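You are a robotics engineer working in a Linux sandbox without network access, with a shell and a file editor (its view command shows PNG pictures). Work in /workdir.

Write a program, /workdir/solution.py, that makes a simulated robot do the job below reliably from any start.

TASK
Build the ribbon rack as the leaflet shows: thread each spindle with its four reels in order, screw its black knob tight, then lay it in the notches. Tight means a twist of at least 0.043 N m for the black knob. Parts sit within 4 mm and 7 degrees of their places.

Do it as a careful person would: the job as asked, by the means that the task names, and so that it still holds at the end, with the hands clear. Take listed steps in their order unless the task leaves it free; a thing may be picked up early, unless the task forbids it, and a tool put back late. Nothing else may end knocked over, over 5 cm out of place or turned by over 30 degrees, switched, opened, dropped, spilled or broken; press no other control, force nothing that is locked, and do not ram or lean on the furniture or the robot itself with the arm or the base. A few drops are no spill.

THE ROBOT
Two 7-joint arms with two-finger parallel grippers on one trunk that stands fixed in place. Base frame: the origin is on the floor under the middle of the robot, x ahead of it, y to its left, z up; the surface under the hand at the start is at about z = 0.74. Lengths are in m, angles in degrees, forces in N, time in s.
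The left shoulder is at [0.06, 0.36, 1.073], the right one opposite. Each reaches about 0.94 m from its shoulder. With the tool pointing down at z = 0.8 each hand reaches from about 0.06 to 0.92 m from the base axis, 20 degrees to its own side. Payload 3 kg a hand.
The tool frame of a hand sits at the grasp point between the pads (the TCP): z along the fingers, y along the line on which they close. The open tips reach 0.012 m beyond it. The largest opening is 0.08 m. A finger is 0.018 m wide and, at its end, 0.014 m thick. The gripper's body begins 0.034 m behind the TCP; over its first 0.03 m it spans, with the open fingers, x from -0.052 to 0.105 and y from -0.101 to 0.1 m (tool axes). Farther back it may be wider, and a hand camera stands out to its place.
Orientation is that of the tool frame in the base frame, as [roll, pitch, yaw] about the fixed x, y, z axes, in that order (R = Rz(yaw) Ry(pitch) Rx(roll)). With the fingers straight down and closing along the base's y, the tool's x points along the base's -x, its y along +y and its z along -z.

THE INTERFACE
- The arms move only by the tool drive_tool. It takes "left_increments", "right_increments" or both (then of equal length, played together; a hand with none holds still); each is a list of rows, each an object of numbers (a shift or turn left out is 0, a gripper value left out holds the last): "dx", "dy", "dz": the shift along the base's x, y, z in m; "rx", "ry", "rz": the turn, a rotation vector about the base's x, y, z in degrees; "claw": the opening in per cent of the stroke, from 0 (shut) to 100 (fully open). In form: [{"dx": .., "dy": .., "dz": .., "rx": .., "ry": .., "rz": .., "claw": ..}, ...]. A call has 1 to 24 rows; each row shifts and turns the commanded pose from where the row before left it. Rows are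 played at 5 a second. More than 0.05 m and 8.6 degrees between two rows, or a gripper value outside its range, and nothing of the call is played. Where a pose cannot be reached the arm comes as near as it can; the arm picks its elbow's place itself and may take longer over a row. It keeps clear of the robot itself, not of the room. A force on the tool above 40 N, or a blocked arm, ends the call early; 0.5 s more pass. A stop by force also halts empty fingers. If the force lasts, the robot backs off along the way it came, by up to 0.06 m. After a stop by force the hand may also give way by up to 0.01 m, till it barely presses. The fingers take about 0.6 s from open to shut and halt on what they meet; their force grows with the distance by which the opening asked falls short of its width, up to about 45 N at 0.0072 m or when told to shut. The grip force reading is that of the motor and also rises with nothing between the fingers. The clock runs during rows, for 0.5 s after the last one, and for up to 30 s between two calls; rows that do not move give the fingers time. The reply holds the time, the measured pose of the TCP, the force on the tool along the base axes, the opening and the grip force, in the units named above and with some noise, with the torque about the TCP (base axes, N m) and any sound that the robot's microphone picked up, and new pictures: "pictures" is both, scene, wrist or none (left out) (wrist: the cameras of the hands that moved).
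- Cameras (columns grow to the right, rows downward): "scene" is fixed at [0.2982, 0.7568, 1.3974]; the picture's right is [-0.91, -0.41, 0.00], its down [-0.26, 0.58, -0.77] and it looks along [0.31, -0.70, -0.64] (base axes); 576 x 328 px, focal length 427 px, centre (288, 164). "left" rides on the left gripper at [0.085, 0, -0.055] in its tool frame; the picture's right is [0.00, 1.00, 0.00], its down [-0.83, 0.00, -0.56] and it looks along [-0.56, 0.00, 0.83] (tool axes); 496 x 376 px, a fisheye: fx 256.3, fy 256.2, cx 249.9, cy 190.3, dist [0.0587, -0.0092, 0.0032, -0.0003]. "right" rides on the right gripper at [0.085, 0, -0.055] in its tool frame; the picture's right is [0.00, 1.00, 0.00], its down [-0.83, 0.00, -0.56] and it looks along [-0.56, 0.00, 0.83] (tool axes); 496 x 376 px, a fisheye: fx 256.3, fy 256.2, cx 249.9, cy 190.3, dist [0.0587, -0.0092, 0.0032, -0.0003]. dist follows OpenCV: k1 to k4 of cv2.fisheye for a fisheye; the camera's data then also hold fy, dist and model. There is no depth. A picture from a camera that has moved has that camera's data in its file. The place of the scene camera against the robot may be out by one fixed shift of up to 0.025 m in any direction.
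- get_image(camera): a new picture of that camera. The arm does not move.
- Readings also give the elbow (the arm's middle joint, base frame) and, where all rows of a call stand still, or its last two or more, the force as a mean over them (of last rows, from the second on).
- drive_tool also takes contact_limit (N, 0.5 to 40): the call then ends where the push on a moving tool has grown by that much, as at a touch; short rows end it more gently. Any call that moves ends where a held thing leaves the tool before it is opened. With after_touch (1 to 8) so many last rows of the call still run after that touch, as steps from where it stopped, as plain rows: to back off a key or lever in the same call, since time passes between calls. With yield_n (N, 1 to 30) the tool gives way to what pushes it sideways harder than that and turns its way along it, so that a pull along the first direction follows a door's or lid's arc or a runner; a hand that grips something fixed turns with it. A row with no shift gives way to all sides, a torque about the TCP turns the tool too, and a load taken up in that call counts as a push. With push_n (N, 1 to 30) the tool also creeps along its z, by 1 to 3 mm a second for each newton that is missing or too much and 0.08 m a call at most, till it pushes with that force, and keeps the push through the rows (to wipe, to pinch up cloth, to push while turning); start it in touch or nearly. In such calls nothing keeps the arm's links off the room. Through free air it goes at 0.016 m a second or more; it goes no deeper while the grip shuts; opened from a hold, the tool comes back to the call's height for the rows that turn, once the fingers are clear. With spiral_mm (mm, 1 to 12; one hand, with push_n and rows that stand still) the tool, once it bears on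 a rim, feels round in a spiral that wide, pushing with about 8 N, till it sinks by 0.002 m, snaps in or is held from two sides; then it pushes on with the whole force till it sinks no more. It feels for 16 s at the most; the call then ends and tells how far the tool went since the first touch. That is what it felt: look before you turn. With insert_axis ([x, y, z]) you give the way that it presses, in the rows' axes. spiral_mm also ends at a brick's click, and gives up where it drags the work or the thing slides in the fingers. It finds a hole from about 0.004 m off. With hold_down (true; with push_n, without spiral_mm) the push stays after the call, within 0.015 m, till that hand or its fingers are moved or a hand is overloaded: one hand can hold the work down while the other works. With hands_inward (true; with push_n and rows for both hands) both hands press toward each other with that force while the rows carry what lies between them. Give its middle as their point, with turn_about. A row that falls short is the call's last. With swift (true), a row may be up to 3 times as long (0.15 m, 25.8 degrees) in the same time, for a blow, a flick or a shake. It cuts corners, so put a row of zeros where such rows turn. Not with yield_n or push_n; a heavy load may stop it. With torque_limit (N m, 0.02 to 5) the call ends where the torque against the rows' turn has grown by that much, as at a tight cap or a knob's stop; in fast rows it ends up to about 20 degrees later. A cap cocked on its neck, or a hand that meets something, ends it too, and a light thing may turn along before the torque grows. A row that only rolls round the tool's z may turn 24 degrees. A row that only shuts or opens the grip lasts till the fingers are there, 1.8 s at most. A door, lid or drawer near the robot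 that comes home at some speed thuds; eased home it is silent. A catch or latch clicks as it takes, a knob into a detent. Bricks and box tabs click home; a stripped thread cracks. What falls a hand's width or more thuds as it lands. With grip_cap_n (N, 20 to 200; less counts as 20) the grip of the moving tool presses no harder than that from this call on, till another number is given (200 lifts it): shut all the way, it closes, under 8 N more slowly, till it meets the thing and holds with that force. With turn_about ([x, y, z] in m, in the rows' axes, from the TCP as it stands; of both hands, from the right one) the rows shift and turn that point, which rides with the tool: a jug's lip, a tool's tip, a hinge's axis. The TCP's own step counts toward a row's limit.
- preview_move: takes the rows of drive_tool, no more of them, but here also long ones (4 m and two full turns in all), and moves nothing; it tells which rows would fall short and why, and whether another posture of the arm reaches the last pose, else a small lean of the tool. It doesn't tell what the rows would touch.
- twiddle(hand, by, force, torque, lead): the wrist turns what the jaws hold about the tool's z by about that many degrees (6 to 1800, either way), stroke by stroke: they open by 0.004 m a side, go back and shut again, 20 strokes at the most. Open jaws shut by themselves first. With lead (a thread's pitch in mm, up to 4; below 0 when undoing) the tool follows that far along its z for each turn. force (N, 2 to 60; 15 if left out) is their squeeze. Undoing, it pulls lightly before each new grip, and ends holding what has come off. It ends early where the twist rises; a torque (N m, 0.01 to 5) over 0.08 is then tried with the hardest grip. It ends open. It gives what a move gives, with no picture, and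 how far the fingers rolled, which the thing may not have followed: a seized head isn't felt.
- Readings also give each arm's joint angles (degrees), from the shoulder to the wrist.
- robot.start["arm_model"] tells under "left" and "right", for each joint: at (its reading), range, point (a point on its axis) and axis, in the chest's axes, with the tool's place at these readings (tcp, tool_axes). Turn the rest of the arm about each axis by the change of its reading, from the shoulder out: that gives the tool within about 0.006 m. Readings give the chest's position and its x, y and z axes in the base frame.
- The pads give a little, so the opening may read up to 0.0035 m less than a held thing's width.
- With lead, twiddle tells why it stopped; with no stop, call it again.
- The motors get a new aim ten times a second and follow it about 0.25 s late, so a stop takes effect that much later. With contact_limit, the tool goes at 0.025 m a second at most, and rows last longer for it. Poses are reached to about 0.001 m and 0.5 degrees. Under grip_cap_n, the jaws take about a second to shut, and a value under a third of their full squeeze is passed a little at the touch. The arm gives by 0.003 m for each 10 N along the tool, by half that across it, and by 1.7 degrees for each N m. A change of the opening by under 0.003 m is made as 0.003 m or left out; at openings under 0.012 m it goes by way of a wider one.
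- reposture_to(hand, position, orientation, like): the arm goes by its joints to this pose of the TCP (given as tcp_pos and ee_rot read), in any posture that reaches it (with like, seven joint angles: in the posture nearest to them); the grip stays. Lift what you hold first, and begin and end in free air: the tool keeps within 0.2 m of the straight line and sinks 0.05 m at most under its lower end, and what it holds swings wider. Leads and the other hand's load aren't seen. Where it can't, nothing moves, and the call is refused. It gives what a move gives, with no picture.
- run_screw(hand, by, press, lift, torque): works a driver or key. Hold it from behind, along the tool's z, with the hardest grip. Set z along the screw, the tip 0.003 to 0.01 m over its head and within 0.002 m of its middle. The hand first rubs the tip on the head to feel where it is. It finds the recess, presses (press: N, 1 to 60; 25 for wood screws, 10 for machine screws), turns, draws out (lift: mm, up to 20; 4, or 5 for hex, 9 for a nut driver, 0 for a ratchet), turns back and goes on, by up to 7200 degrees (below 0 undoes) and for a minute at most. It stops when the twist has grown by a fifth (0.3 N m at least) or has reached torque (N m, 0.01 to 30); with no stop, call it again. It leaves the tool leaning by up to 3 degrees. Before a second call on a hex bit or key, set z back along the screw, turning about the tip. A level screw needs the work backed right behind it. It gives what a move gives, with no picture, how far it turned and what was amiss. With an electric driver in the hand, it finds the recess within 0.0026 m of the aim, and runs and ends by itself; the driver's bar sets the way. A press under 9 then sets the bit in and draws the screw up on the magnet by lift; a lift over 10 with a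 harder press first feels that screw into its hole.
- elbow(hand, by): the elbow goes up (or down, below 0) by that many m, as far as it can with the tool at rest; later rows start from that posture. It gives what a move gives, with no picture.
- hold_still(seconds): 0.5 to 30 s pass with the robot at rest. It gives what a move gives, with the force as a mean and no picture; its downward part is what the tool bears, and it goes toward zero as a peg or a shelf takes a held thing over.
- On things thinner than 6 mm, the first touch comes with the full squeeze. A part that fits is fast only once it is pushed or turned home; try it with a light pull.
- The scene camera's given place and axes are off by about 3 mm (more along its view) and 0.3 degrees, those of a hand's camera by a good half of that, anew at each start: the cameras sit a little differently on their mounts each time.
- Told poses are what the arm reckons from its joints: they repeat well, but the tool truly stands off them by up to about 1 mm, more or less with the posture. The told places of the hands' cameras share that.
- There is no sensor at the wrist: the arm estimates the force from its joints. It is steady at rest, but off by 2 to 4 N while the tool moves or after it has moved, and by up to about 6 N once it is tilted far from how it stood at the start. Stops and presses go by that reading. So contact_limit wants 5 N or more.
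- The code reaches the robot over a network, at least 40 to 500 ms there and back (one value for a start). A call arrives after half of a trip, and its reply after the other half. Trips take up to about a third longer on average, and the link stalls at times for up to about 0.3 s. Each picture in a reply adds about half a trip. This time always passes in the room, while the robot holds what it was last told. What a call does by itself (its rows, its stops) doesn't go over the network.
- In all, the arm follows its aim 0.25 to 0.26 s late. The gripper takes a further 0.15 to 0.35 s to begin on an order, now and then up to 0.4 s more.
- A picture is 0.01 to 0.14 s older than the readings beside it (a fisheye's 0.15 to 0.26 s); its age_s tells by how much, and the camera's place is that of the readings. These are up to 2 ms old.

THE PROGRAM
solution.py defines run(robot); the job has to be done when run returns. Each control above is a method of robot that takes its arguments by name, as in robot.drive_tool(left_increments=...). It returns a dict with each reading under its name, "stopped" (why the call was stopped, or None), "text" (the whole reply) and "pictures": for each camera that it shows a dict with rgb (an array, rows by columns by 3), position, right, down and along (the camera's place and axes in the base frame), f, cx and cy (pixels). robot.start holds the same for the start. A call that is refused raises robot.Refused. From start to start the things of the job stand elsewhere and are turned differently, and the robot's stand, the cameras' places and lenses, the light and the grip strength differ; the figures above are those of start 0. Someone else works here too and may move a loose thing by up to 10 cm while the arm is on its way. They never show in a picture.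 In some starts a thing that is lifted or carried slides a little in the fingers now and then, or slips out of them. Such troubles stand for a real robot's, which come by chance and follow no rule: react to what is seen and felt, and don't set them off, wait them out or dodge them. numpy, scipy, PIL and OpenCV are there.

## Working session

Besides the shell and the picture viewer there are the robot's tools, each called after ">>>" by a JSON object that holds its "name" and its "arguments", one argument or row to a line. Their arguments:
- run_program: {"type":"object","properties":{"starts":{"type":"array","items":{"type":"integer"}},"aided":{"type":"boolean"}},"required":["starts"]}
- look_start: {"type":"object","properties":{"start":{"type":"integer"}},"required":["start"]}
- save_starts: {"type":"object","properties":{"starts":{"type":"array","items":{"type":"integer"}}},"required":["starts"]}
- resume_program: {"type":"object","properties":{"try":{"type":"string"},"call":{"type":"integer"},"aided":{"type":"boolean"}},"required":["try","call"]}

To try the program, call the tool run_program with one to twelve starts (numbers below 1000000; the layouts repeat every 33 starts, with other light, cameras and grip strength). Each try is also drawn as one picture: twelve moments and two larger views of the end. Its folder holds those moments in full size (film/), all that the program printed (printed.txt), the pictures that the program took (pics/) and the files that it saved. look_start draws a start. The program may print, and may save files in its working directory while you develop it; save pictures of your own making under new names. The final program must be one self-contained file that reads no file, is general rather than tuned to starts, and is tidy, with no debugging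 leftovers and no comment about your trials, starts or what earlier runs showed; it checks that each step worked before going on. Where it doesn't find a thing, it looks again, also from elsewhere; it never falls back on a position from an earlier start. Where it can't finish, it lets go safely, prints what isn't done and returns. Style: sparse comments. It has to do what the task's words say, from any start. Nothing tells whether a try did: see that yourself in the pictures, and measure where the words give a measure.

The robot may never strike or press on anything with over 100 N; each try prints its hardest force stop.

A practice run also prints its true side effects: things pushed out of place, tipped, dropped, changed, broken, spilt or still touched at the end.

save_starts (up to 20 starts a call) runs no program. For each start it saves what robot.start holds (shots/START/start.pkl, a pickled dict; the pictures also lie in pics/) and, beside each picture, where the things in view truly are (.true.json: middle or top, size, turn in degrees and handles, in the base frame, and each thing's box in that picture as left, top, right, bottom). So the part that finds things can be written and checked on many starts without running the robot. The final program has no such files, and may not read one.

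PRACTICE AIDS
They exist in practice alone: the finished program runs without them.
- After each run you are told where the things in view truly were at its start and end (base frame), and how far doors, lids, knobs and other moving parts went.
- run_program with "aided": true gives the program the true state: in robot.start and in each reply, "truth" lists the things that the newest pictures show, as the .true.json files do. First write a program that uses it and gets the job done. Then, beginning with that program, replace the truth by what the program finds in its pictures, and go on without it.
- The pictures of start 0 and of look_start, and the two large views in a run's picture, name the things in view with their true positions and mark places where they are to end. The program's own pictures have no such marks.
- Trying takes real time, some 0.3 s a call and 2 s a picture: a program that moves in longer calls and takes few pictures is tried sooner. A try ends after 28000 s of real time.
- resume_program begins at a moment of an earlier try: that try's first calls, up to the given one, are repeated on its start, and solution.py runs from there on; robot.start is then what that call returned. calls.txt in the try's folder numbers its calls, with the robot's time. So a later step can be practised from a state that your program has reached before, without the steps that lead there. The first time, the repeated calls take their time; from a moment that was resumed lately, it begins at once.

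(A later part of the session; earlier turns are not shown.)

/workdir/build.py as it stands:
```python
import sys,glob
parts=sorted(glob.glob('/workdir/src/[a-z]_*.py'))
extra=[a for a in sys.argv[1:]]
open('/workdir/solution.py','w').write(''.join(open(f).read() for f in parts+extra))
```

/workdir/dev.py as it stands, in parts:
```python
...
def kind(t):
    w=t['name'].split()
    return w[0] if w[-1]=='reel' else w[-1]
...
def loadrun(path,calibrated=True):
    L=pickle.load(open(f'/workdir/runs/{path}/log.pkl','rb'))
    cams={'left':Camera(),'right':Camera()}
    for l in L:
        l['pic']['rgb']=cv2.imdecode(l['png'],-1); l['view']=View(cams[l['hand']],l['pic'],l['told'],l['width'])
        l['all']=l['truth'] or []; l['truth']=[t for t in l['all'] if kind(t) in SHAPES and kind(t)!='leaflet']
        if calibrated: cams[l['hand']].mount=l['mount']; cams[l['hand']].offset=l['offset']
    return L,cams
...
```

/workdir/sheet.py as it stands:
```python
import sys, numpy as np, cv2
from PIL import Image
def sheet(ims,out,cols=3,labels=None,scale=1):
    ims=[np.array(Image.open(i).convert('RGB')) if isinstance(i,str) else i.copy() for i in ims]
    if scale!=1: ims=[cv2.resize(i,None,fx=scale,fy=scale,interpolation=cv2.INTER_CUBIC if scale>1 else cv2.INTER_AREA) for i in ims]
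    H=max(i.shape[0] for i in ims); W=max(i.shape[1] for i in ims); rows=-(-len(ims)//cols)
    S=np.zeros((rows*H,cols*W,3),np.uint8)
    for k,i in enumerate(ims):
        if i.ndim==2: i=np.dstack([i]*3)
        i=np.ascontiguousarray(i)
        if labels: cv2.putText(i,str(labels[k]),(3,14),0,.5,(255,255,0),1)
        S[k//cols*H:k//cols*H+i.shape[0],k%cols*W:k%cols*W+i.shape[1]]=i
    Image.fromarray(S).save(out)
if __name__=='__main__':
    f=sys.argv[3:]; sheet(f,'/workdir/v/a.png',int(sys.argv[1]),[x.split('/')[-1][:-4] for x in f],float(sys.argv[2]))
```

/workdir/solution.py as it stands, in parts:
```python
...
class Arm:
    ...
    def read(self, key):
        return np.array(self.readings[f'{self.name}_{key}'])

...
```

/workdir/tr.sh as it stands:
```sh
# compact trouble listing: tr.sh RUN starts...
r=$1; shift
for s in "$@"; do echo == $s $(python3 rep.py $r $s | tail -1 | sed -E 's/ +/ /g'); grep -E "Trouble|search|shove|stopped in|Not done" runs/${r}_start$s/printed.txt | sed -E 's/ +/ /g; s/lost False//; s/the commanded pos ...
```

>>> {"name": "run_program", "arguments": {
  "starts": [96,97,98,99,100,101,102,103,104,105],
  "aided": true
}}

```text
start 96: the program ran to its end; ended at 1387 s after 854 calls; force stops 0; side effects: none; picture: runs/050_start96/film.png
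truly, at the start (base frame, m): rack base middle [0.584, 0.088, 0.747], turned 3.0 degrees; notched cheek middle [0.76, 0.215, 0.783], turned -81.0 degrees; notched cheek middle [0.768, 0.161, 0.783], turned -81.0 degrees; wooden spindle middle [0.781, 0.368, 0.807], turned 78.0 degrees; red ribbon reel middle [0.592, -0.113, 0.752], turned -147.0 degrees; orange ribbon reel middle [0.639, -0.307, 0.752], turned 113.0 degrees; yellow ribbon reel middle [0.718, -0.03, 0.752], turned -180.0 degrees; green ribbon reel middle [0.783, -0.257, 0.752], turned 107.0 degrees; wooden spindle middle [0.819, 0.078, 0.807], turned -100.0 degrees; teal ribbon reel middle [0.7, -0.227, 0.752], turned 178.0 degrees; blue ribbon reel middle [0.582, -0.208, 0.752], turned 37.0 degrees; purple ribbon reel middle [0.74, 0.083, 0.752], turned -93.0 degrees; pink ribbon reel middle [0.822, -0.054, 0.752], turned 133.0 degrees; black knob middle [0.573, 0.38, 0.755], turned 113.0 degrees; black knob middle [0.587, 0.232, 0.755], turned -168.0 degrees; cheek block middle [0.764, 0.188, 0.748], turned -81.0 degrees
truly, at the end (base frame, m): rack base middle [0.584, 0.088, 0.747], turned 3.0 degrees; notched cheek middle [0.525, 0.085, 0.781], turned -177.0 degrees; notched cheek middle [0.643, 0.09, 0.781], turned -178.0 degrees; wooden spindle middle [0.57, 0.121, 0.796], turned 93.0 degrees; red ribbon reel middle [0.549, 0.052, 0.795], turned -87.0 degrees; orange ribbon reel middle [0.576, 0.052, 0.795], turned 93.0 degrees; yellow ribbon reel middle [0.6, 0.054, 0.795], turned 93.0 degrees; green ribbon reel middle [0.624, 0.055, 0.795], turned -89.0 degrees; wooden spindle middle [0.575, 0.053, 0.796], turned -87.0 degrees; teal ribbon reel middle [0.545, 0.119, 0.795], turned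 -87.0 degrees; blue ribbon reel middle [0.571, 0.12, 0.795], turned 93.0 degrees; purple ribbon reel middle [0.595, 0.122, 0.795], turned -87.0 degrees; pink ribbon reel middle [0.62, 0.123, 0.795], turned -87.0 degrees; black knob middle [0.647, 0.124, 0.796], turned -87.0 degrees; black knob middle [0.652, 0.056, 0.796], turned -87.0 degrees

start 97: the program ran to its end; ended at 1515 s after 828 calls; force stops 0; side effects: none; picture: runs/050_start97/film.png
truly, at the start (base frame, m): rack base middle [0.73, 0.04, 0.747], turned -90.0 degrees; notched cheek middle [0.75, 0.264, 0.783], turned -69.0 degrees; notched cheek middle [0.77, 0.214, 0.783], turned -69.0 degrees; wooden spindle middle [0.617, 0.273, 0.807], turned -116.0 degrees; red ribbon reel middle [0.866, -0.087, 0.752], turned -33.0 degrees; orange ribbon reel middle [0.777, -0.115, 0.752], turned 76.0 degrees; yellow ribbon reel middle [0.673, -0.127, 0.752], turned 76.0 degrees; green ribbon reel middle [0.878, 0.073, 0.752], turned 43.0 degrees; wooden spindle middle [0.632, 0.185, 0.807], turned 10.0 degrees; teal ribbon reel middle [0.578, -0.125, 0.752], turned -104.0 degrees; blue ribbon reel middle [0.638, -0.249, 0.752], turned -123.0 degrees; purple ribbon reel middle [0.821, -0.211, 0.752], turned -39.0 degrees; pink ribbon reel middle [0.596, 0.004, 0.752], turned 76.0 degrees; black knob middle [0.564, 0.341, 0.755], turned 72.0 degrees; black knob middle [0.549, 0.269, 0.755], turned 160.0 degrees; cheek block middle [0.76, 0.239, 0.748], turned -69.0 degrees
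truly, at the end (base frame, m): rack base middle [0.73, 0.04, 0.747], turned -90.0 degrees; notched cheek middle [0.73, -0.019, 0.781], turned -90.0 degrees; notched cheek middle [0.73, 0.099, 0.781], turned -90.0 degrees; wooden spindle middle [0.763, 0.053, 0.796], turned 180.0 degrees; red ribbon reel middle [0.696, 0.078, 0.795], turned 180.0 degrees; orange ribbon reel middle [0.696, 0.054, 0.795], turned 0.0 degrees; yellow ribbon reel middle [0.696, 0.028, 0.795], turned 0.0 degrees; green ribbon reel middle [0.696, 0.003, 0.795], turned 0.0 degrees; wooden spindle middle [0.696, 0.053, 0.796], turned 0.0 degrees; teal ribbon reel middle [0.763, 0.078, 0.795], turned 180.0 degrees; blue ribbon reel middle [0.764, 0.051, 0.795], turned 180.0 degrees; purple ribbon reel middle [0.763, 0.027, 0.795], turned 0.0 degrees; pink ribbon reel middle [0.763, 0.003, 0.795], turned -179.0 degrees; black knob middle [0.696, -0.024, 0.796], turned 178.0 degrees; black knob middle [0.763, -0.025, 0.796], turned 180.0 degrees

start 98: the program ran to its end; ended at 1132 s after 697 calls; force stops 0; side effects: none; picture: runs/050_start98/film.png
truly, at the start (base frame, m): rack base middle [0.623, -0.01, 0.747], turned -89.0 degrees; notched cheek middle [0.762, 0.214, 0.783], turned -72.0 degrees; notched cheek middle [0.778, 0.162, 0.783], turned -72.0 degrees; wooden spindle middle [0.652, 0.181, 0.807], turned 20.0 degrees; red ribbon reel middle [0.546, -0.344, 0.752], turned 130.0 degrees; orange ribbon reel middle [0.491, -0.176, 0.752], turned 13.0 degrees; yellow ribbon reel middle [0.596, -0.243, 0.752], turned -146.0 degrees; green ribbon reel middle [0.811, 0.055, 0.752], turned 149.0 degrees; wooden spindle middle [0.645, 0.245, 0.807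], turned -176.0 degrees; teal ribbon reel middle [0.79, -0.39, 0.752], turned -101.0 degrees; blue ribbon reel middle [0.858, -0.154, 0.752], turned 92.0 degrees; purple ribbon reel middle [0.806, -0.241, 0.752], turned 97.0 degrees; pink ribbon reel middle [0.812, -0.051, 0.752], turned -129.0 degrees; black knob middle [0.76, -0.164, 0.755], turned -165.0 degrees; black knob middle [0.505, 0.217, 0.755], turned -18.0 degrees; cheek block middle [0.77, 0.188, 0.748], turned -72.0 degrees
truly, at the end (base frame, m): rack base middle [0.623, -0.01, 0.747], turned -89.0 degrees; notched cheek middle [0.624, -0.069, 0.781], turned 91.0 degrees; notched cheek middle [0.623, 0.049, 0.781], turned -89.0 degrees; wooden spindle middle [0.59, 0.002, 0.796], turned 1.0 degrees; red ribbon reel middle [0.589, 0.028, 0.795], turned -179.0 degrees; orange ribbon reel middle [0.59, 0.001, 0.795], turned 1.0 degrees; yellow ribbon reel middle [0.59, -0.023, 0.795], turned -179.0 degrees; green ribbon reel middle [0.59, -0.048, 0.795], turned -179.0 degrees; wooden spindle middle [0.658, 0.002, 0.796], turned -179.0 degrees; teal ribbon reel middle [0.658, 0.027, 0.795], turned -180.0 degrees; blue ribbon reel middle [0.658, 0.001, 0.795], turned 0.0 degrees; purple ribbon reel middle [0.658, -0.023, 0.795], turned 0.0 degrees; pink ribbon reel middle [0.658, -0.047, 0.795], turned -179.0 degrees; black knob middle [0.659, -0.075, 0.796], turned -180.0 degrees; black knob middle [0.59, -0.075, 0.796], turned 1.0 degrees

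start 99: the program ran to its end; ended at 1069 s after 700 calls; force stops 0; side effects: none; picture: runs/050_start99/film.png
truly, at the start (base frame, m): rack base middle [0.616, 0.216, 0.747], turned 8.0 degrees; notched cheek middle [0.749, 0.45, 0.783], turned -95.0 degrees; notched cheek middle [0.744, 0.397, 0.783], turned -95.0 degrees; wooden spindle middle [0.766, 0.084, 0.807], turned 10.0 degrees; red ribbon reel middle [0.762, -0.127, 0.752], turned -57.0 degrees; orange ribbon reel middle [0.743, -0.049, 0.752], turned 87.0 degrees; yellow ribbon reel middle [0.499, 0.046, 0.752], turned -175.0 degrees; green ribbon reel middle [0.648, 0.059, 0.752], turned 41.0 degrees; wooden spindle middle [0.566, 0.35, 0.807], turned 152.0 degrees; teal ribbon reel middle [0.574, -0.043, 0.752], turned 148.0 degrees; blue ribbon reel middle [0.526, -0.175, 0.752], turned 7.0 degrees; purple ribbon reel middle [0.829, 0.17, 0.752], turned -45.0 degrees; pink ribbon reel middle [0.671, -0.14, 0.752], turned -145.0 degrees; black knob middle [0.799, 0.258, 0.755], turned -168.0 degrees; black knob middle [0.497, 0.381, 0.755], turned -86.0 degrees; cheek block middle [0.747, 0.424, 0.748], turned -95.0 degrees
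truly, at the end (base frame, m): rack base middle [0.616, 0.216, 0.747], turned 8.0 degrees; notched cheek middle [0.675, 0.224, 0.781], turned -172.0 degrees; notched cheek middle [0.558, 0.208, 0.781], turned -172.0 degrees; wooden spindle middle [0.61, 0.181, 0.796], turned 98.0 degrees; red ribbon reel middle [0.585, 0.177, 0.795], turned 98.0 degrees; orange ribbon reel middle [0.611, 0.181, 0.795], turned 98.0 degrees; yellow ribbon reel middle [0.635, 0.184, 0.795], turned -82.0 degrees; green ribbon reel middle [0.659, 0.187, 0.795], turned 97.0 degrees; wooden spindle middle [0.6, 0.248, 0.796], turned 98.0 degrees; teal ribbon reel middle [0.575, 0.245, 0.795], turned 98.0 degrees; blue ribbon reel middle [0.601, 0.248, 0.795], turned 98.0 degrees; purple ribbon reel middle [0.625, 0.252, 0.795], turned -82.0 degrees; pink ribbon reel middle [0.649, 0.255, 0.795], turned -82.0 degrees; black knob middle [0.686, 0.191, 0.796], turned -83.0 degrees; black knob middle [0.676, 0.259, 0.796], turned -81.0 degrees; cheek block middle [0.747, 0.424, 0.748], turned -95.0 degrees

start 100: the program ran to its end; ended at 1250 s after 788 calls; force stops 0; side effects: none; picture: runs/050_start100/film.png
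truly, at the start (base frame, m): rack base middle [0.571, 0.125, 0.747], turned -174.0 degrees; notched cheek middle [0.793, 0.291, 0.783], turned -90.0 degrees; notched cheek middle [0.793, 0.237, 0.783], turned -90.0 degrees; wooden spindle middle [0.863, 0.358, 0.807], turned 149.0 degrees; red ribbon reel middle [0.518, -0.176, 0.752], turned 68.0 degrees; orange ribbon reel middle [0.628, -0.154, 0.752], turned 74.0 degrees; yellow ribbon reel middle [0.677, -0.07, 0.752], turned -110.0 degrees; green ribbon reel middle [0.792, -0.043, 0.752], turned 124.0 degrees; wooden spindle middle [0.796, 0.052, 0.807], turned -15.0 degrees; teal ribbon reel middle [0.681, -0.337, 0.752], turned 159.0 degrees; blue ribbon reel middle [0.721, 0.125, 0.752], turned -116.0 degrees; purple ribbon reel middle [0.552, -0.26, 0.752], turned -23.0 degrees; pink ribbon reel middle [0.521, -0.018, 0.752], turned -160.0 degrees; black knob middle [0.607, 0.35, 0.755], turned -149.0 degrees; black knob middle [0.787, 0.416, 0.755], turned 125.0 degrees
truly, at the end (base frame, m): rack base middle [0.571, 0.125, 0.747], turned -174.0 degrees; notched cheek middle [0.513, 0.118, 0.781], turned -174.0 degrees; notched cheek middle [0.63, 0.131, 0.781], turned -174.0 degrees; wooden spindle middle [0.588, 0.092, 0.796], turned 96.0 degrees; red ribbon reel middle [0.606, 0.163, 0.795], turned 96.0 degrees; orange ribbon reel middle [0.579, 0.16, 0.795], turned 96.0 degrees; yellow ribbon reel middle [0.555, 0.157, 0.795], turned -84.0 degrees; green ribbon reel middle [0.531, 0.155, 0.795], turned -84.0 degrees; wooden spindle middle [0.58, 0.16, 0.796], turned 96.0 degrees; teal ribbon reel middle [0.613, 0.095, 0.795], turned 94.0 degrees; blue ribbon reel middle [0.587, 0.092, 0.795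], turned -84.0 degrees; purple ribbon reel middle [0.562, 0.089, 0.795], turned -84.0 degrees; pink ribbon reel middle [0.538, 0.086, 0.795], turned 95.0 degrees; black knob middle [0.504, 0.152, 0.796], turned -84.0 degrees; black knob middle [0.511, 0.084, 0.796], turned -84.0 degrees

start 101: the program ran to its end; ended at 1154 s after 739 calls; force stops 0; side effects: none; picture: runs/050_start101/film.png
truly, at the start (base frame, m): rack base middle [0.614, 0.074, 0.747], turned 101.0 degrees; notched cheek middle [0.731, 0.319, 0.783], turned -89.0 degrees; notched cheek middle [0.733, 0.265, 0.783], turned -89.0 degrees; wooden spindle middle [0.546, 0.225, 0.807], turned 118.0 degrees; red ribbon reel middle [0.823, -0.037, 0.752], turned -87.0 degrees; orange ribbon reel middle [0.569, -0.165, 0.752], turned -176.0 degrees; yellow ribbon reel middle [0.588, -0.34, 0.752], turned -91.0 degrees; green ribbon reel middle [0.649, -0.118, 0.752], turned -9.0 degrees; wooden spindle middle [0.839, 0.411, 0.807], turned -106.0 degrees; teal ribbon reel middle [0.8, -0.142, 0.752], turned 71.0 degrees; blue ribbon reel middle [0.673, -0.242, 0.752], turned -9.0 degrees; purple ribbon reel middle [0.517, -0.092, 0.752], turned 77.0 degrees; pink ribbon reel middle [0.785, 0.088, 0.752], turned 28.0 degrees; black knob middle [0.701, 0.428, 0.755], turned -87.0 degrees; black knob middle [0.516, 0.361, 0.755], turned 90.0 degrees; cheek block middle [0.732, 0.292, 0.748], turned -89.0 degrees
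truly, at the end (base frame, m): rack base middle [0.614, 0.074, 0.747], turned 101.0 degrees; notched cheek middle [0.626, 0.016, 0.781], turned -79.0 degrees; notched cheek middle [0.603, 0.132, 0.781], turned -78.0 degrees; wooden spindle middle [0.65, 0.069, 0.796], turned 12.0 degrees; red ribbon reel middle [0.655, 0.044, 0.795], turned -168.0 degrees; orange ribbon reel middle [0.65, 0.07, 0.795], turned 11.0 degrees; yellow ribbon reel middle [0.645, 0.093, 0.795], turned -168.0 degrees; green ribbon reel middle [0.64, 0.117, 0.795], turned -169.0 degrees; wooden spindle middle [0.583, 0.055, 0.796], turned -169.0 degrees; teal ribbon reel middle [0.588, 0.031, 0.795], turned 12.0 degrees; blue ribbon reel middle [0.583, 0.056, 0.795], turned 6.0 degrees; purple ribbon reel middle [0.578, 0.08, 0.795], turned 12.0 degrees; pink ribbon reel middle [0.573, 0.104, 0.795], turned 12.0 degrees; black knob middle [0.567, 0.131, 0.796], turned -168.0 degrees; black knob middle [0.634, 0.144, 0.796], turned 12.0 degrees

start 102: the program ran to its end; ended at 1391 s after 807 calls; force stops 0; side effects: none; picture: runs/050_start102/film.png
truly, at the start (base frame, m): rack base middle [0.583, 0.185, 0.747], turned -5.0 degrees; notched cheek middle [0.781, 0.296, 0.783], turned -87.0 degrees; notched cheek middle [0.784, 0.242, 0.783], turned -87.0 degrees; wooden spindle middle [0.651, 0.334, 0.807], turned -34.0 degrees; red ribbon reel middle [0.639, -0.194, 0.752], turned -151.0 degrees; orange ribbon reel middle [0.524, -0.103, 0.752], turned -33.0 degrees; yellow ribbon reel middle [0.755, -0.137, 0.752], turned -41.0 degrees; green ribbon reel middle [0.734, -0.241, 0.752], turned -146.0 degrees; wooden spindle middle [0.773, 0.145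, 0.807], turned 32.0 degrees; teal ribbon reel middle [0.602, -0.321, 0.752], turned -81.0 degrees; blue ribbon reel middle [0.693, 0.032, 0.752], turned -31.0 degrees; purple ribbon reel middle [0.618, -0.059, 0.752], turned -83.0 degrees; pink ribbon reel middle [0.81, -0.013, 0.752], turned 120.0 degrees; black knob middle [0.559, 0.421, 0.755], turned 168.0 degrees; black knob middle [0.901, 0.33, 0.755], turned 164.0 degrees; cheek block middle [0.782, 0.269, 0.748], turned -87.0 degrees
truly, at the end (base frame, m): rack base middle [0.583, 0.185, 0.747], turned -5.0 degrees; notched cheek middle [0.642, 0.18, 0.781], turned 175.0 degrees; notched cheek middle [0.524, 0.19, 0.781], turned 175.0 degrees; wooden spindle middle [0.573, 0.219, 0.796], turned 85.0 degrees; red ribbon reel middle [0.543, 0.154, 0.795], turned -95.0 degrees; orange ribbon reel middle [0.569, 0.152, 0.795], turned 85.0 degrees; yellow ribbon reel middle [0.594, 0.149, 0.795], turned 96.0 degrees; green ribbon reel middle [0.618, 0.147, 0.795], turned -95.0 degrees; wooden spindle middle [0.568, 0.151, 0.796], turned 85.0 degrees; teal ribbon reel middle [0.548, 0.222, 0.795], turned 85.0 degrees; blue ribbon reel middle [0.574, 0.219, 0.795], turned 85.0 degrees; purple ribbon reel middle [0.599, 0.217, 0.795], turned 85.0 degrees; pink ribbon reel middle [0.623, 0.215, 0.795], turned -95.0 degrees; black knob middle [0.645, 0.145, 0.796], turned -95.0 degrees; black knob middle [0.65, 0.213, 0.796], turned 85.0 degrees

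start 103: the program ran to its end; ended at 2239 s after 1418 calls; force stops 0; side effects: rack knob on the floor; picture: runs/050_start103/film.png
truly, at the start (base frame, m): rack base middle [0.667, 0.163, 0.747], turned -81.0 degrees; notched cheek middle [0.676, 0.375, 0.783], turned -111.0 degrees; notched cheek middle [0.657, 0.325, 0.783], turned -111.0 degrees; wooden spindle middle [0.535, 0.045, 0.807], turned 7.0 degrees; red ribbon reel middle [0.814, 0.217, 0.752], turned 84.0 degrees; orange ribbon reel middle [0.675, 0.007, 0.752], turned -31.0 degrees; yellow ribbon reel middle [0.788, -0.151, 0.752], turned -10.0 degrees; green ribbon reel middle [0.814, 0.099, 0.752], turned 25.0 degrees; wooden spindle middle [0.495, 0.306, 0.807], turned 164.0 degrees; teal ribbon reel middle [0.677, -0.276, 0.752], turned -147.0 degrees; blue ribbon reel middle [0.54, -0.052, 0.752], turned 54.0 degrees; purple ribbon reel middle [0.576, -0.163, 0.752], turned 154.0 degrees; pink ribbon reel middle [0.521, 0.178, 0.752], turned 123.0 degrees; black knob middle [0.541, 0.418, 0.755], turned 140.0 degrees; black knob middle [0.556, 0.355, 0.755], turned 58.0 degrees; cheek block middle [0.667, 0.35, 0.748], turned -111.0 degrees
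truly, at the end (base frame, m): rack base middle [0.667, 0.163, 0.747], turned -81.0 degrees; notched cheek middle [0.676, 0.105, 0.781], turned -81.0 degrees; notched cheek middle [0.658, 0.221, 0.781], turned -81.0 degrees; wooden spindle middle [0.632, 0.17, 0.796], turned 9.0 degrees; red ribbon reel middle [0.628, 0.195, 0.795], turned 8.0 degrees; orange ribbon reel middle [0.633, 0.169, 0.795], turned -171.0 degrees; yellow ribbon reel middle [0.636, 0.145, 0.795], turned 9.0 degrees; green ribbon reel middle [0.64, 0.121, 0.795], turned 9.0 degrees; wooden spindle middle [0.64, -0.03, 0.807], turned 134.0 degrees; teal ribbon reel middle [0.64, -0.031, 0.781], turned -126.0 degrees; blue ribbon reel middle [0.64, -0.031, 0.805], turned 74.0 degrees; purple ribbon reel middle [0.64, -0.03, 0.829], turned 154.0 degrees; pink ribbon reel middle [0.64, -0.03, 0.853], turned -177.0 degrees; black knob middle [0.644, 0.094, 0.796], turned -171.0 degrees; cheek block middle [0.667, 0.35, 0.748], turned -111.0 degrees

start 104: the program ran to its end; ended at 1265 s after 684 calls; force stops 0; side effects: none; picture: runs/050_start104/film.png
truly, at the start (base frame, m): rack base middle [0.633, -0.002, 0.747], turned 175.0 degrees; notched cheek middle [0.617, 0.207, 0.783], turned -66.0 degrees; notched cheek middle [0.639, 0.158, 0.783], turned -66.0 degrees; wooden spindle middle [0.545, 0.326, 0.807], turned -11.0 degrees; red ribbon reel middle [0.59, -0.254, 0.752], turned 101.0 degrees; orange ribbon reel middle [0.588, -0.144, 0.752], turned 59.0 degrees; yellow ribbon reel middle [0.7, -0.18, 0.752], turned 160.0 degrees; green ribbon reel middle [0.81, -0.22, 0.752], turned -86.0 degrees; wooden spindle middle [0.77, 0.204, 0.807],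 turned -151.0 degrees; teal ribbon reel middle [0.629, -0.413, 0.752], turned -72.0 degrees; blue ribbon reel middle [0.824, -0.013, 0.752], turned -34.0 degrees; purple ribbon reel middle [0.826, -0.105, 0.752], turned 101.0 degrees; pink ribbon reel middle [0.513, -0.332, 0.752], turned -20.0 degrees; black knob middle [0.826, 0.287, 0.755], turned 121.0 degrees; black knob middle [0.504, 0.046, 0.755], turned 96.0 degrees; cheek block middle [0.628, 0.182, 0.748], turned -66.0 degrees
truly, at the end (base frame, m): rack base middle [0.634, -0.002, 0.747], turned 176.0 degrees; notched cheek middle [0.692, -0.007, 0.781], turned 175.0 degrees; notched cheek middle [0.575, 0.002, 0.781], turned -5.0 degrees; wooden spindle middle [0.643, -0.037, 0.796], turned -94.0 degrees; red ribbon reel middle [0.673, 0.029, 0.795], turned 86.0 degrees; orange ribbon reel middle [0.648, 0.031, 0.795], turned 86.0 degrees; yellow ribbon reel middle [0.624, 0.033, 0.795], turned 70.0 degrees; green ribbon reel middle [0.599, 0.035, 0.795], turned -94.0 degrees; wooden spindle middle [0.648, 0.031, 0.796], turned 85.0 degrees; teal ribbon reel middle [0.668, -0.039, 0.795], turned -94.0 degrees; blue ribbon reel middle [0.642, -0.037, 0.795], turned 86.0 degrees; purple ribbon reel middle [0.618, -0.035, 0.795], turned 86.0 degrees; pink ribbon reel middle [0.593, -0.033, 0.795], turned -94.0 degrees; black knob middle [0.566, -0.031, 0.796], turned -94.0 degrees

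start 105: the program ran to its end; ended at 1266 s after 686 calls; force stops 0; side effects: none; picture: runs/050_start105/film.png
truly, at the start (base frame, m): rack base middle [0.68, -0.01, 0.747], turned -90.0 degrees; notched cheek middle [0.753, 0.206, 0.783], turned -112.0 degrees; notched cheek middle [0.733, 0.156, 0.783], turned -112.0 degrees; wooden spindle middle [0.538, 0.266, 0.807], turned -127.0 degrees; red ribbon reel middle [0.573, -0.38, 0.752], turned -109.0 degrees; orange ribbon reel middle [0.824, -0.278, 0.752], turned -139.0 degrees; yellow ribbon reel middle [0.625, -0.264, 0.752], turned 17.0 degrees; green ribbon reel middle [0.816, -0.044, 0.752], turned -34.0 degrees; wooden spindle middle [0.529, 0.057, 0.807], turned 128.0 degrees; teal ribbon reel middle [0.696, -0.165, 0.752], turned -78.0 degrees; blue ribbon reel middle [0.563, -0.145, 0.752], turned 68.0 degrees; purple ribbon reel middle [0.727, -0.354, 0.752], turned -108.0 degrees; pink ribbon reel middle [0.787, -0.167, 0.752], turned -32.0 degrees; black knob middle [0.6, 0.139, 0.755], turned -176.0 degrees; black knob middle [0.548, -0.052, 0.755], turned 56.0 degrees; cheek block middle [0.743, 0.181, 0.748], turned -112.0 degrees
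truly, at the end (base frame, m): rack base middle [0.68, -0.01, 0.747], turned -90.0 degrees; notched cheek middle [0.68, -0.069, 0.781], turned -90.0 degrees; notched cheek middle [0.68, 0.049, 0.781], turned -90.0 degrees; wooden spindle middle [0.715, 0.004, 0.796], turned -180.0 degrees; red ribbon reel middle [0.646, 0.028, 0.795], turned 180.0 degrees; orange ribbon reel middle [0.646, 0.002, 0.795], turned 180.0 degrees; yellow ribbon reel middle [0.646, -0.023, 0.795], turned 0.0 degrees; green ribbon reel middle [0.646, -0.047, 0.795], turned 0.0 degrees; wooden spindle middle [0.646, 0.002, 0.796], turned 0.0 degrees; teal ribbon reel middle [0.715, 0.029, 0.795], turned -179.0 degrees; blue ribbon reel middle [0.715, 0.002, 0.795], turned 1.0 degrees; purple ribbon reel middle [0.715, -0.022, 0.795], turned 0.0 degrees; pink ribbon reel middle [0.715, -0.046, 0.795], turned 0.0 degrees; black knob middle [0.715, -0.073, 0.796], turned -180.0 degrees; black knob middle [0.646, -0.075, 0.796], turned 0.0 degrees
```

```bash
cd /workdir; bash tr.sh 050 96 97 98 99 100 101 102 103 104 105
```

```text
== 96 end cheekx2 [-0.1 -1.1 0. ] spindlex2 [ 1.2 -0.5 0.5] reelx8 [ 2.2 -1.5 -0.5] knobx2 [ 0.7 -1.5 0.5]
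 [136]  ['stopped in row 4 (left hand); |the red reel slipped out.|#43 search red  [ 0.5947 -0.1136 0.74 ] tilt 0| [263]  ['heard: thud', 'stopped in row 6 (right hand); |the yellow reel slipped out.|#69 search yellow  [ 0.7152 -0.0321 0.74 ] tilt 0|
== 97 end cheekx2 [-0. 0. 0.] spindlex2 [-1. -1. 0.5] reelx8 [-2. -1. -0.5] knobx2 [-1.5 -1. 0.5]
 [116]  ['stopped in row 4 (left hand); |the front spindle slipped out.|#39 search spindle  [0.6338 0.1866 0.74 ] tilt 0| [433]  ['stopped in row 4 (right hand); |#94 search spindle  [0.5625 0.1734 0.74 ] tilt 0|
== 98 end cheekx2 [0. 1. 0.] spindlex2 [0.6 1.2 0.5] reelx8 [-2.6 1.6 -0.5] knobx2 [-1.1 0.9 0.5]

== 99 end cheekx2 [ 0.5 -0.3 0. ] spindlex2 [1.2 0.2 0.5] reelx8 [ 2.5 -0.7 -0.5] knobx2 [ 0.3 -0.5 0.5]

== 100 end cheekx2 [-0.6 0.9 0. ] spindlex2 [-1.5 0.6 0.5] reelx8 [-2.8 1.3 -0.5] knobx2 [-1.7 0.5 0.5]
the green reel is not where it was.|#60 search green  [0.8561 0.0067 0.74 ] tilt 0|
== 101 end cheekx2 [-0.2 -0.7 0. ] spindlex2 [-0.7 -0.4 0.5] reelx8 [-1.3 -0.6 -0.5] knobx2 [-0.6 1.3 0.5]
the orange reel is not where it was.|#43 search orange  [ 0.5568 -0.2627 0.74 ] tilt 0|
== 102 end cheekx2 [0.2 0.2 0. ] spindlex2 [-0.9 -1.2 0.5] reelx8 [ 2.2 -0.9 -0.5] knobx2 [-1.2 -0.4 0.5]
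the left arm fell short.|
== 103 end no base
the orange reel is not where it was.|#47 search orange  [ 0.7386 -0.0599 0.74 ] tilt 0| [588]  ['stopped in row 4 (left hand); |the back knob slipped out.|#123 search knob lost True [0.5567 0.3567 0.8731] tilt 0 |the back knob is not to be found.|Not done: the back knob is not on the back spindle; the back spindle is not on the base|
== 104 end cheekx2 [0.8 0.9 0. ] spindlex2 [0.6 0.3 0.5] reelx8 [ 2.7 0.5 -0.5] knobx2 [ 0.3 -0.5 0.5]

== 105 end cheekx2 [ 0. -0. 0.] spindlex2 [-2. 1. 0.5] reelx8 [-3. 1. -0.5] knobx2 [-2.5 1. 0.5]
```

```bash
cd /workdir && grep -n -B6 -A3 "back knob slipped" runs/050_start103/printed.txt | cut -c1-220; grep -B4 -A2 "fell short" runs/050_start102/printed.txt | cut -c1-200; python3 - <<'E'
from dev import *
L,_=loadrun('050_start103')
for n in range(107,112):
    l=L[n]; print(n,l['tag'],l['time'],l['told'][:3,3],[(t['centre'],t['foot_top_z']) for t in l['truth'] if kind(t)=='knob'])
E
sed -n '584,592p' runs/050_start103/calls.txt
```

```text
124-[567] #105 t840 lower pink at [ 0.6396 -0.0304  0.8432] dz -0.8 F [0.5 1.1 0.7] err [-0.4 -1.4  0.2]
125-[573] #107 t844 seated pink True q 0.95
126-    [574] elbow [ 19.9   7.9 -53.9] -> [-22.2   2.5 -11. ] 
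127-    #108 g/pick knob q 0.90 moved [0.3 0.3 0. ] err [0.9 0.5 0.5]
128-[587] #109 t866 pick knob left lean 0 cost 0.0 w 0.0297
129-   [588] drive_tool travel/move/drive ['stopped in row 4 (left hand): the held thing left the tool; the commanded pose is now the measured one']
130:Trouble: the back knob slipped out.
131-   [590] drive_tool draw_back/drive ['heard: thud']
132-   [591] drive_tool travel/move/drive ['heard: thud']
133-    [608] elbow [ 0.9 21.6 33.9] -> [40.7 15.2 -7.9] 
[250] #54 t394 seated knob True q 0.89
    [250] elbow [15.9 54.4 30.2] -> [23.2 50.7 17.3] 
    #55 g/knob_height spindle q 0.83 moved [-0.8  0.2  0. ] err [-0.3 -0.2 -0. ]
[257] #55 t408 knob_height 3.84 q 0.92
Trouble: the left arm fell short.
    [265] elbow [ 20.4   8.2 -54.5] -> [-21.5   1.4 -11.5] 
    [284] elbow [-1.1 15.5 31.2] -> [ 42.1  10.4 -12.5] 
107 put_reel/let_go 844.4 [ 0.6407 -0.0291  0.9132] [([0.644, 0.094, 0.796], [0.776, 0.816]), ([0.556, 0.355, 0.755], [0.74, 0.771])]
108 lift/g/pick 858.7 [0.5562 0.3552 0.8034] [([0.644, 0.094, 0.796], [0.776, 0.816]), ([0.556, 0.355, 0.755], [0.74, 0.771])]
109 lift/g/pick 866.4 [0.5573 0.3554 0.7624] [([0.644, 0.094, 0.796], [0.776, 0.816]), ([0.556, 0.356, 0.756], [0.74, 0.771])]
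110 survey 877.5 [0.5457 0.3945 1.0205] []
111 survey 881.0 [0.7154 0.3752 1.0004] []
584 864.1 s drive_tool
585 865.6 s drive_tool
586 866.4 s drive_tool
587 866.4 s get_image
588 867.9 s drive_tool
589 868.8 s drive_tool
590 870.2 s drive_tool
591 873.3 s drive_tool
592 876.7 s drive_tool
```

View /workdir/runs/050_start103/film.png

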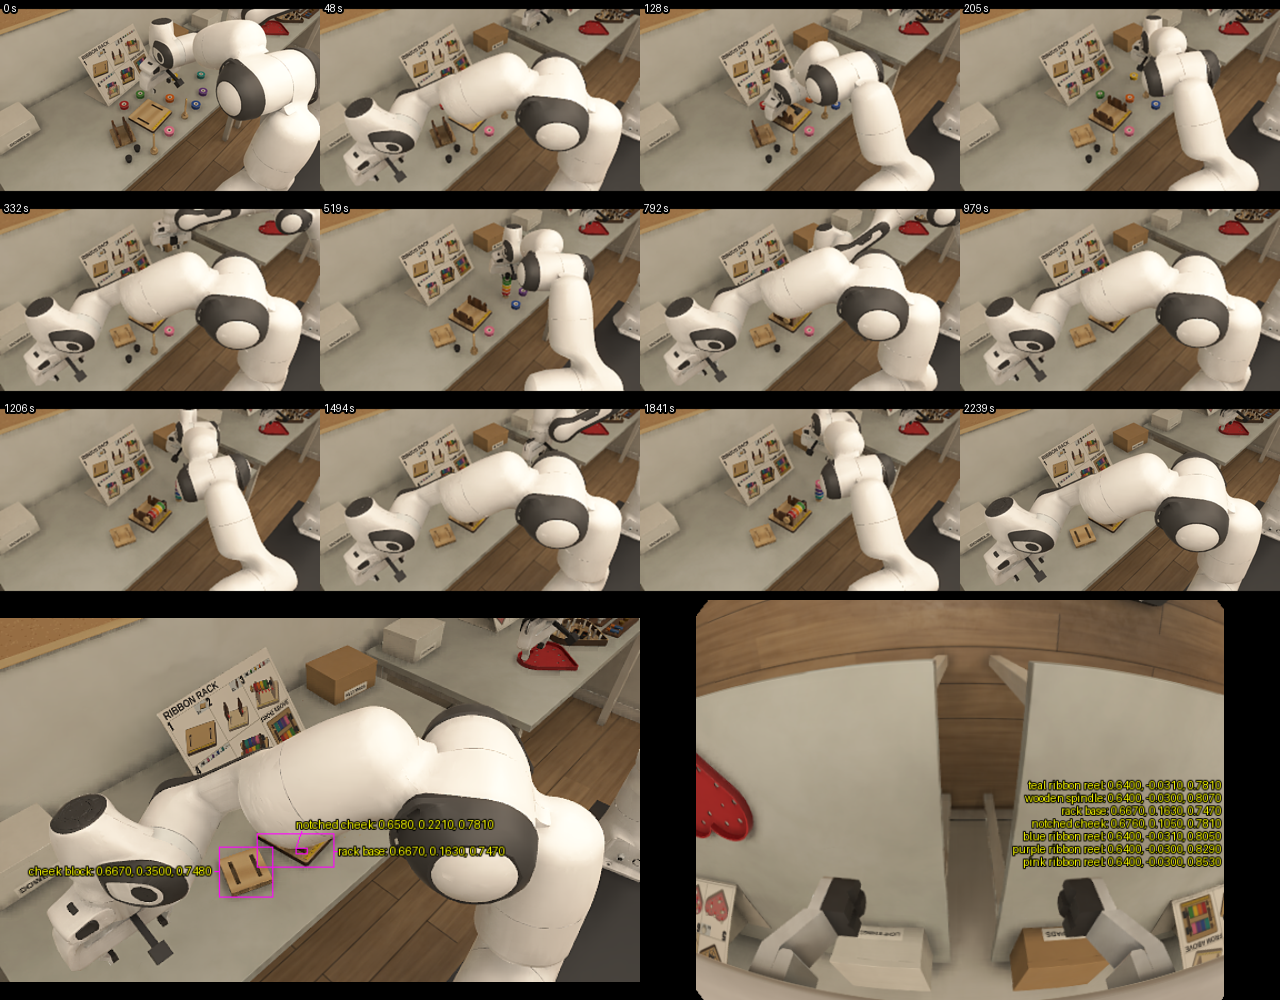

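```bash
cd /workdir; grep -h "stroke" runs/050_start98/printed.txt | cut -c1-150 | head -9; grep -h "knob_height" runs/050_start98/printed.txt | grep -v g/ | cut -c1-60 | head -9
```

```text
    [248] stroke [7.6, 12.3, 13.9, 2.4] knob [0.579, 0.16, 0.888] 172.0 spindle 1.0 j7 -174.4
    [271] stroke [11.2, 14.1, 0.6] knob [0.578, 0.16, 0.888] -113.0 spindle 1.0 j7 -176.3
    [284] stroke [8.5, 9.6, -1.1] knob [0.577, 0.161, 0.887] -38.0 spindle 1.0 j7 -175.5
    [295] stroke [11.3, 11.1, -0.5] knob [0.576, 0.162, 0.886] 37.0 spindle 1.0 j7 -175.6
    [307] stroke [11.3, 10.9, -0.8] knob [0.575, 0.162, 0.886] 112.0 spindle 0.0 j7 -174.3
    [321] stroke [12.5, 11.7, -0.4] knob [0.574, 0.162, 0.885] -174.0 spindle -1.0 j7 -173.7
    [333] stroke [11.3, 10.6, -1.6] knob [0.574, 0.162, 0.884] -99.0 spindle -158.0 j7 -173.4
    [346] stroke [10.4, 11.9, -0.8] knob [0.574, 0.163, 0.884] -23.0 spindle -83.0 j7 -172.9
    [360] stroke [12.6, 11.1, -0.8] knob [0.574, 0.164, 0.884] 51.0 spindle -8.0 j7 -172.6
[265] #55 t394 knob_height 3.60 q 0.92
[276] #56 t418 knob_height 2.92 q 0.90
[289] #57 t442 knob_height 2.04 q 0.83
[300] #58 t464 knob_height 1.19 q 0.85
[312] #59 t487 knob_height 0.32 q 0.84
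[326] #60 t512 knob_height -0.31 q 0.85
[338] #61 t535 knob_height -0.87 q 0.79
[351] #62 t560 knob_height -1.01 q 0.84
[365] #63 t585 knob_height -0.84 q 0.81
```

```bash
cd /workdir && python3 build.py && awk 'length>135{print FILENAME": "FNR}' solution.py; python3 -m pyflakes solution.py 2>&1 | head; python3 -c "import ast;ast.parse(open('solution.py').read())"; grep -n "open(\|truth\|pickle\|print(" solution.py; echo; grep -n "#" solution.py | grep -v -- "-----" | sed -E 's/^([0-9]+):.*#/\1 #/' | cut -c1-140; cp solution.py final_051.py; rm -rf src_051; cp -r src src_051; md5sum solution.py; wc solution.py
```

```text
python3.13: No module named pyflakes
1299:                print(f'Trouble: {trouble}.')
1541:        print('The rack is built.')
1544:        print('Not done:', '; '.join(missing) or ('the rack failed its last check' if job.mounts else 'the parts were not found'))

13 # the height of the top; its near edge and the end of reach
128 # log colour against the table top: (brightness, red - green, green - blue) and the spread of each
147 # from the leaflet, head to knob: the front spindle (ruler side), then the back one
151 # a reel's height; heights on a spindle
152 # on the base
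153 # how the reels and the knob sit along a level spindle
187 # the gripper in its tool frame; the finger is the one on +y, shut
507 # the thing held, its pose in the tool's frame and the grip on it
508 # the poses on the way to which the arm has met something
644 # boxes round the hand by their corners, for y > 0; the first two ride with the finger
648 # the forearm: back from the wrist, and inward
713 # parts: the things mounted on it, with their seats
714 # it can go from hand to hand
716 # the poses that look alike, and the ways it can rest
830 # hand poses for looking over the table, for the left arm: x, y, z, yaw, forward lean
834 # a leaning hand lets go this far above the table
835 # where a load is tried, from its seat
836 # the hands come to a meeting from this far out to their sides
1037 # a single stop may be noise in the force reading
1066 # edge on, a cheek shows only a large slide
1262 # degrees each way from the middle of the wrist's range
1263 # m a turn; degrees from the tip to tight
1264 # aiming this far into the knob presses with about 10 N, at which the table holds about 0.1 N m
1270 # (thing, target, seat, method) in the leaflet's order
1304 # ---- knowing where things are
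1406 # ---- the steps; each gives views of its result
1422 # the tip stays clear of the palm
1435 # from opposite sides the camera's errors cancel
1464 # the hand stays above the other spindle's reels
83f570ee684cb8cd9500b11a08c22bb0  solution.py
 1544  9712 77303 solution.py
```

```bash
cd /workdir && cat src/d_search.py; python3 - <<'E'
import ast,re
src=open('/workdir/solution.py').read(); t=ast.parse(src)
names=set()
for n in ast.walk(t):
    if isinstance(n,(ast.FunctionDef,ast.ClassDef)): names.add(n.name)
for n in t.body:
    if isinstance(n,ast.Assign):
        names|={x.id for g in n.targets for x in ast.walk(g) if isinstance(x,ast.Name)}
print('used once:',[n for n in names if len(re.findall(r'\b'+n+r'\b',src))<2])
E
```

```text
class Votes:
    """How many of the views see each tint through each cell above the table, known things left out."""
    CELL = .004
    LEVELS = TABLE + np.array([.012, .026, .044, .066, .095, .125])

    def __init__(self, views, known=()):
        self.xs, self.ys = np.arange(.42, 1.04, self.CELL), np.arange(-.66, .68, self.CELL)
        cells = np.stack(np.meshgrid(self.LEVELS, self.ys, self.xs, indexing='ij')[::-1], -1)
        total, weight = 0, 0
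        for view in views:
            pixels = view.project(cells)
            u, v = np.moveaxis(np.clip(pixels + .5, 0, view.size - 1).astype(int), -1, 0)
            w = np.float32(view.shows(pixels) * view.free[v // 4, u // 4] * (.25 / norm(cells - view.origin, axis=-1)) ** 3)
            sketch = view.sketch(known)
            new = np.stack([cv2.dilate(np.uint8(sketch == tint), np.ones((3, 3))) == 0 for tint in range(len(TINTS))], -1)
            total = total + view.likeness(cv2.GaussianBlur(view.rgb, (0, 0), .7))[v, u] * new[v // 4, u // 4] * w[..., None]
            weight = weight + w
        self.share = total / (weight[..., None] + .1)

    def pattern(self, pieces, rest):
        """The votes that a part would get, less their mean, by (level, tint)."""
        corners = apply(rest, np.vstack([p.points for p in pieces]))
        n = int(norm(corners[:, :2], axis=1).max() / self.CELL) + 5
        span = np.arange(-n, n + 1) * self.CELL
        eyes = heading(np.arange(0, 360, 45)) * np.array([.08, .2] * 4)[:, None] + UP * (TABLE + .32)
        kernels = {}
        for level in np.flatnonzero(self.LEVELS < corners[:, 2].max() + .006):
            cells = np.stack(np.meshgrid(span, span, self.LEVELS[level]), -1).reshape(-1, 3)
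            seen = np.array([cast(eye, unit(cells - eye), [(pieces, rest)])[1] for eye in eyes]).reshape(-1, len(span), len(span))
            near = cv2.dilate(np.uint8((seen >= 0).mean(0) > .45), cv2.getStructuringElement(cv2.MORPH_ELLIPSE, (9, 9))) > 0
            for tint in np.unique(seen[seen > TINT_INDEX['white']]):
                share = (seen == tint).mean(0)
                if share.max() > .45:
                    kernels[level, tint] = np.float32((share - share[near].mean()) * near)
        return kernels

    def peaks(self, thing, count):
        """The likeliest poses of a thing that rests as it does at the origin."""
        kernels, rest, yaws = self.pattern(*thing.body), thing.T, np.arange(0, 1 if thing.plain else 360, 6)
        power = {key: (k * k).sum() for key, k in kernels.items()}
        scores = np.zeros((len(yaws), len(self.ys), len(self.xs)), np.float32)
        for (level, tint), kernel in kernels.items():
            share, middle = np.ascontiguousarray(self.share[level, ..., tint]), len(kernel) // 2
            for i, yaw in enumerate(yaws):
                turned_kernel = cv2.warpAffine(kernel, cv2.getRotationMatrix2D((middle, middle), -float(yaw), 1), kernel.shape)
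                scores[i] += cv2.filter2D(share, -1, turned_kernel) / power[level, tint] ** .5
        best = scores.max(0) / sum(p ** .5 for p in power.values())
        rows, cols = np.nonzero((best == cv2.dilate(best, np.ones((7, 7)))) & (best > .1) & (self.xs > NEAR) & (self.xs < FAR))
        order = np.argsort(-best[rows, cols])[:count]
        return [pose((self.xs[c], self.ys[r], 0), rot(UP * yaws[scores[:, r, c].argmax()])) @ rest
                for r, c in zip(rows[order], cols[order])]

    def leaflet(self):
        """The pose of the leaflet's foot: the leaning plane on which the views agree about printed colours."""
        printed = (self.share[..., TINT_INDEX['black']:] ** 2).sum(-1)
        level, along = np.meshgrid(np.arange(1, len(self.LEVELS)), np.arange(-.18, .181, .008))
        back = (self.LEVELS[level] - TABLE) * LEAFLET_LEAN
        feet = np.stack(np.meshgrid(np.arange(.86, .97, self.CELL), np.arange(-.3, .4, .01)), -1).reshape(-1, 1, 1, 2)
        best = 0, None
        for yaw in range(-24, 25, 2):
            spots = feet + np.stack([back, along], -1) @ rot(UP * yaw)[:2, :2].T
            col, line = np.moveaxis(np.rint((spots - [self.xs[0], self.ys[0]]) / self.CELL).astype(int), -1, 0)
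            score = printed[level, line, np.minimum(col, len(self.xs) - 1)].mean((1, 2))
            if score.max() > best[0]:
                best = score.max(), pose((*feet[score.argmax()].ravel(), TABLE), rot(UP * yaw))
        return best[1]


def calibrate(views, reels):
    """Fits each camera's mount and each arm's offset so that all views agree on the reels' white rings."""
    cameras, marks = list(dict.fromkeys(view.camera for view in views)), []
    slack = .01, .01, 0, 0, 0, 0
    for view in views:
        seen = []
        for i, (pieces, T, others) in enumerate(reels):
            T, quality = fit(pieces, T, [view], slack, others=others, reaches=(7, 4))
            if quality > .4:
                T, quality = fit(pieces[-1:], T, [view], slack, others=others + [(pieces[:-1], T)], reaches=(2, 2))
                if quality > .65:
                    seen.append([i, *view.project(apply(T, UP * REEL))])
        if seen:
            marks.append((view, np.array(seen)))
    tops = np.reshape([apply(T, UP * REEL) for _, T, _ in reels], (-1, 3))
    spread = np.array([.003] * 3 + [.4] * 3 + [.0007, .0007, .001])
    size = len(cameras) * len(spread)

    def misses(x):
        for camera, change in zip(cameras, x[:size].reshape(len(cameras), -1) * spread):
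            camera.mount, camera.offset = CAMERA @ nudge(change), change[6:]
        points = tops + x[size:].reshape(-1, 2) @ np.eye(2, 3) * .01
        return np.concatenate([(v.project(points[m[:, 0].astype(int)]) - m[:, 1:]).ravel() / .3 for v, m in marks] + [x])

    misses(least_squares(misses, np.zeros(size + 2 * len(reels)), loss='soft_l1').x)
used once: []
```

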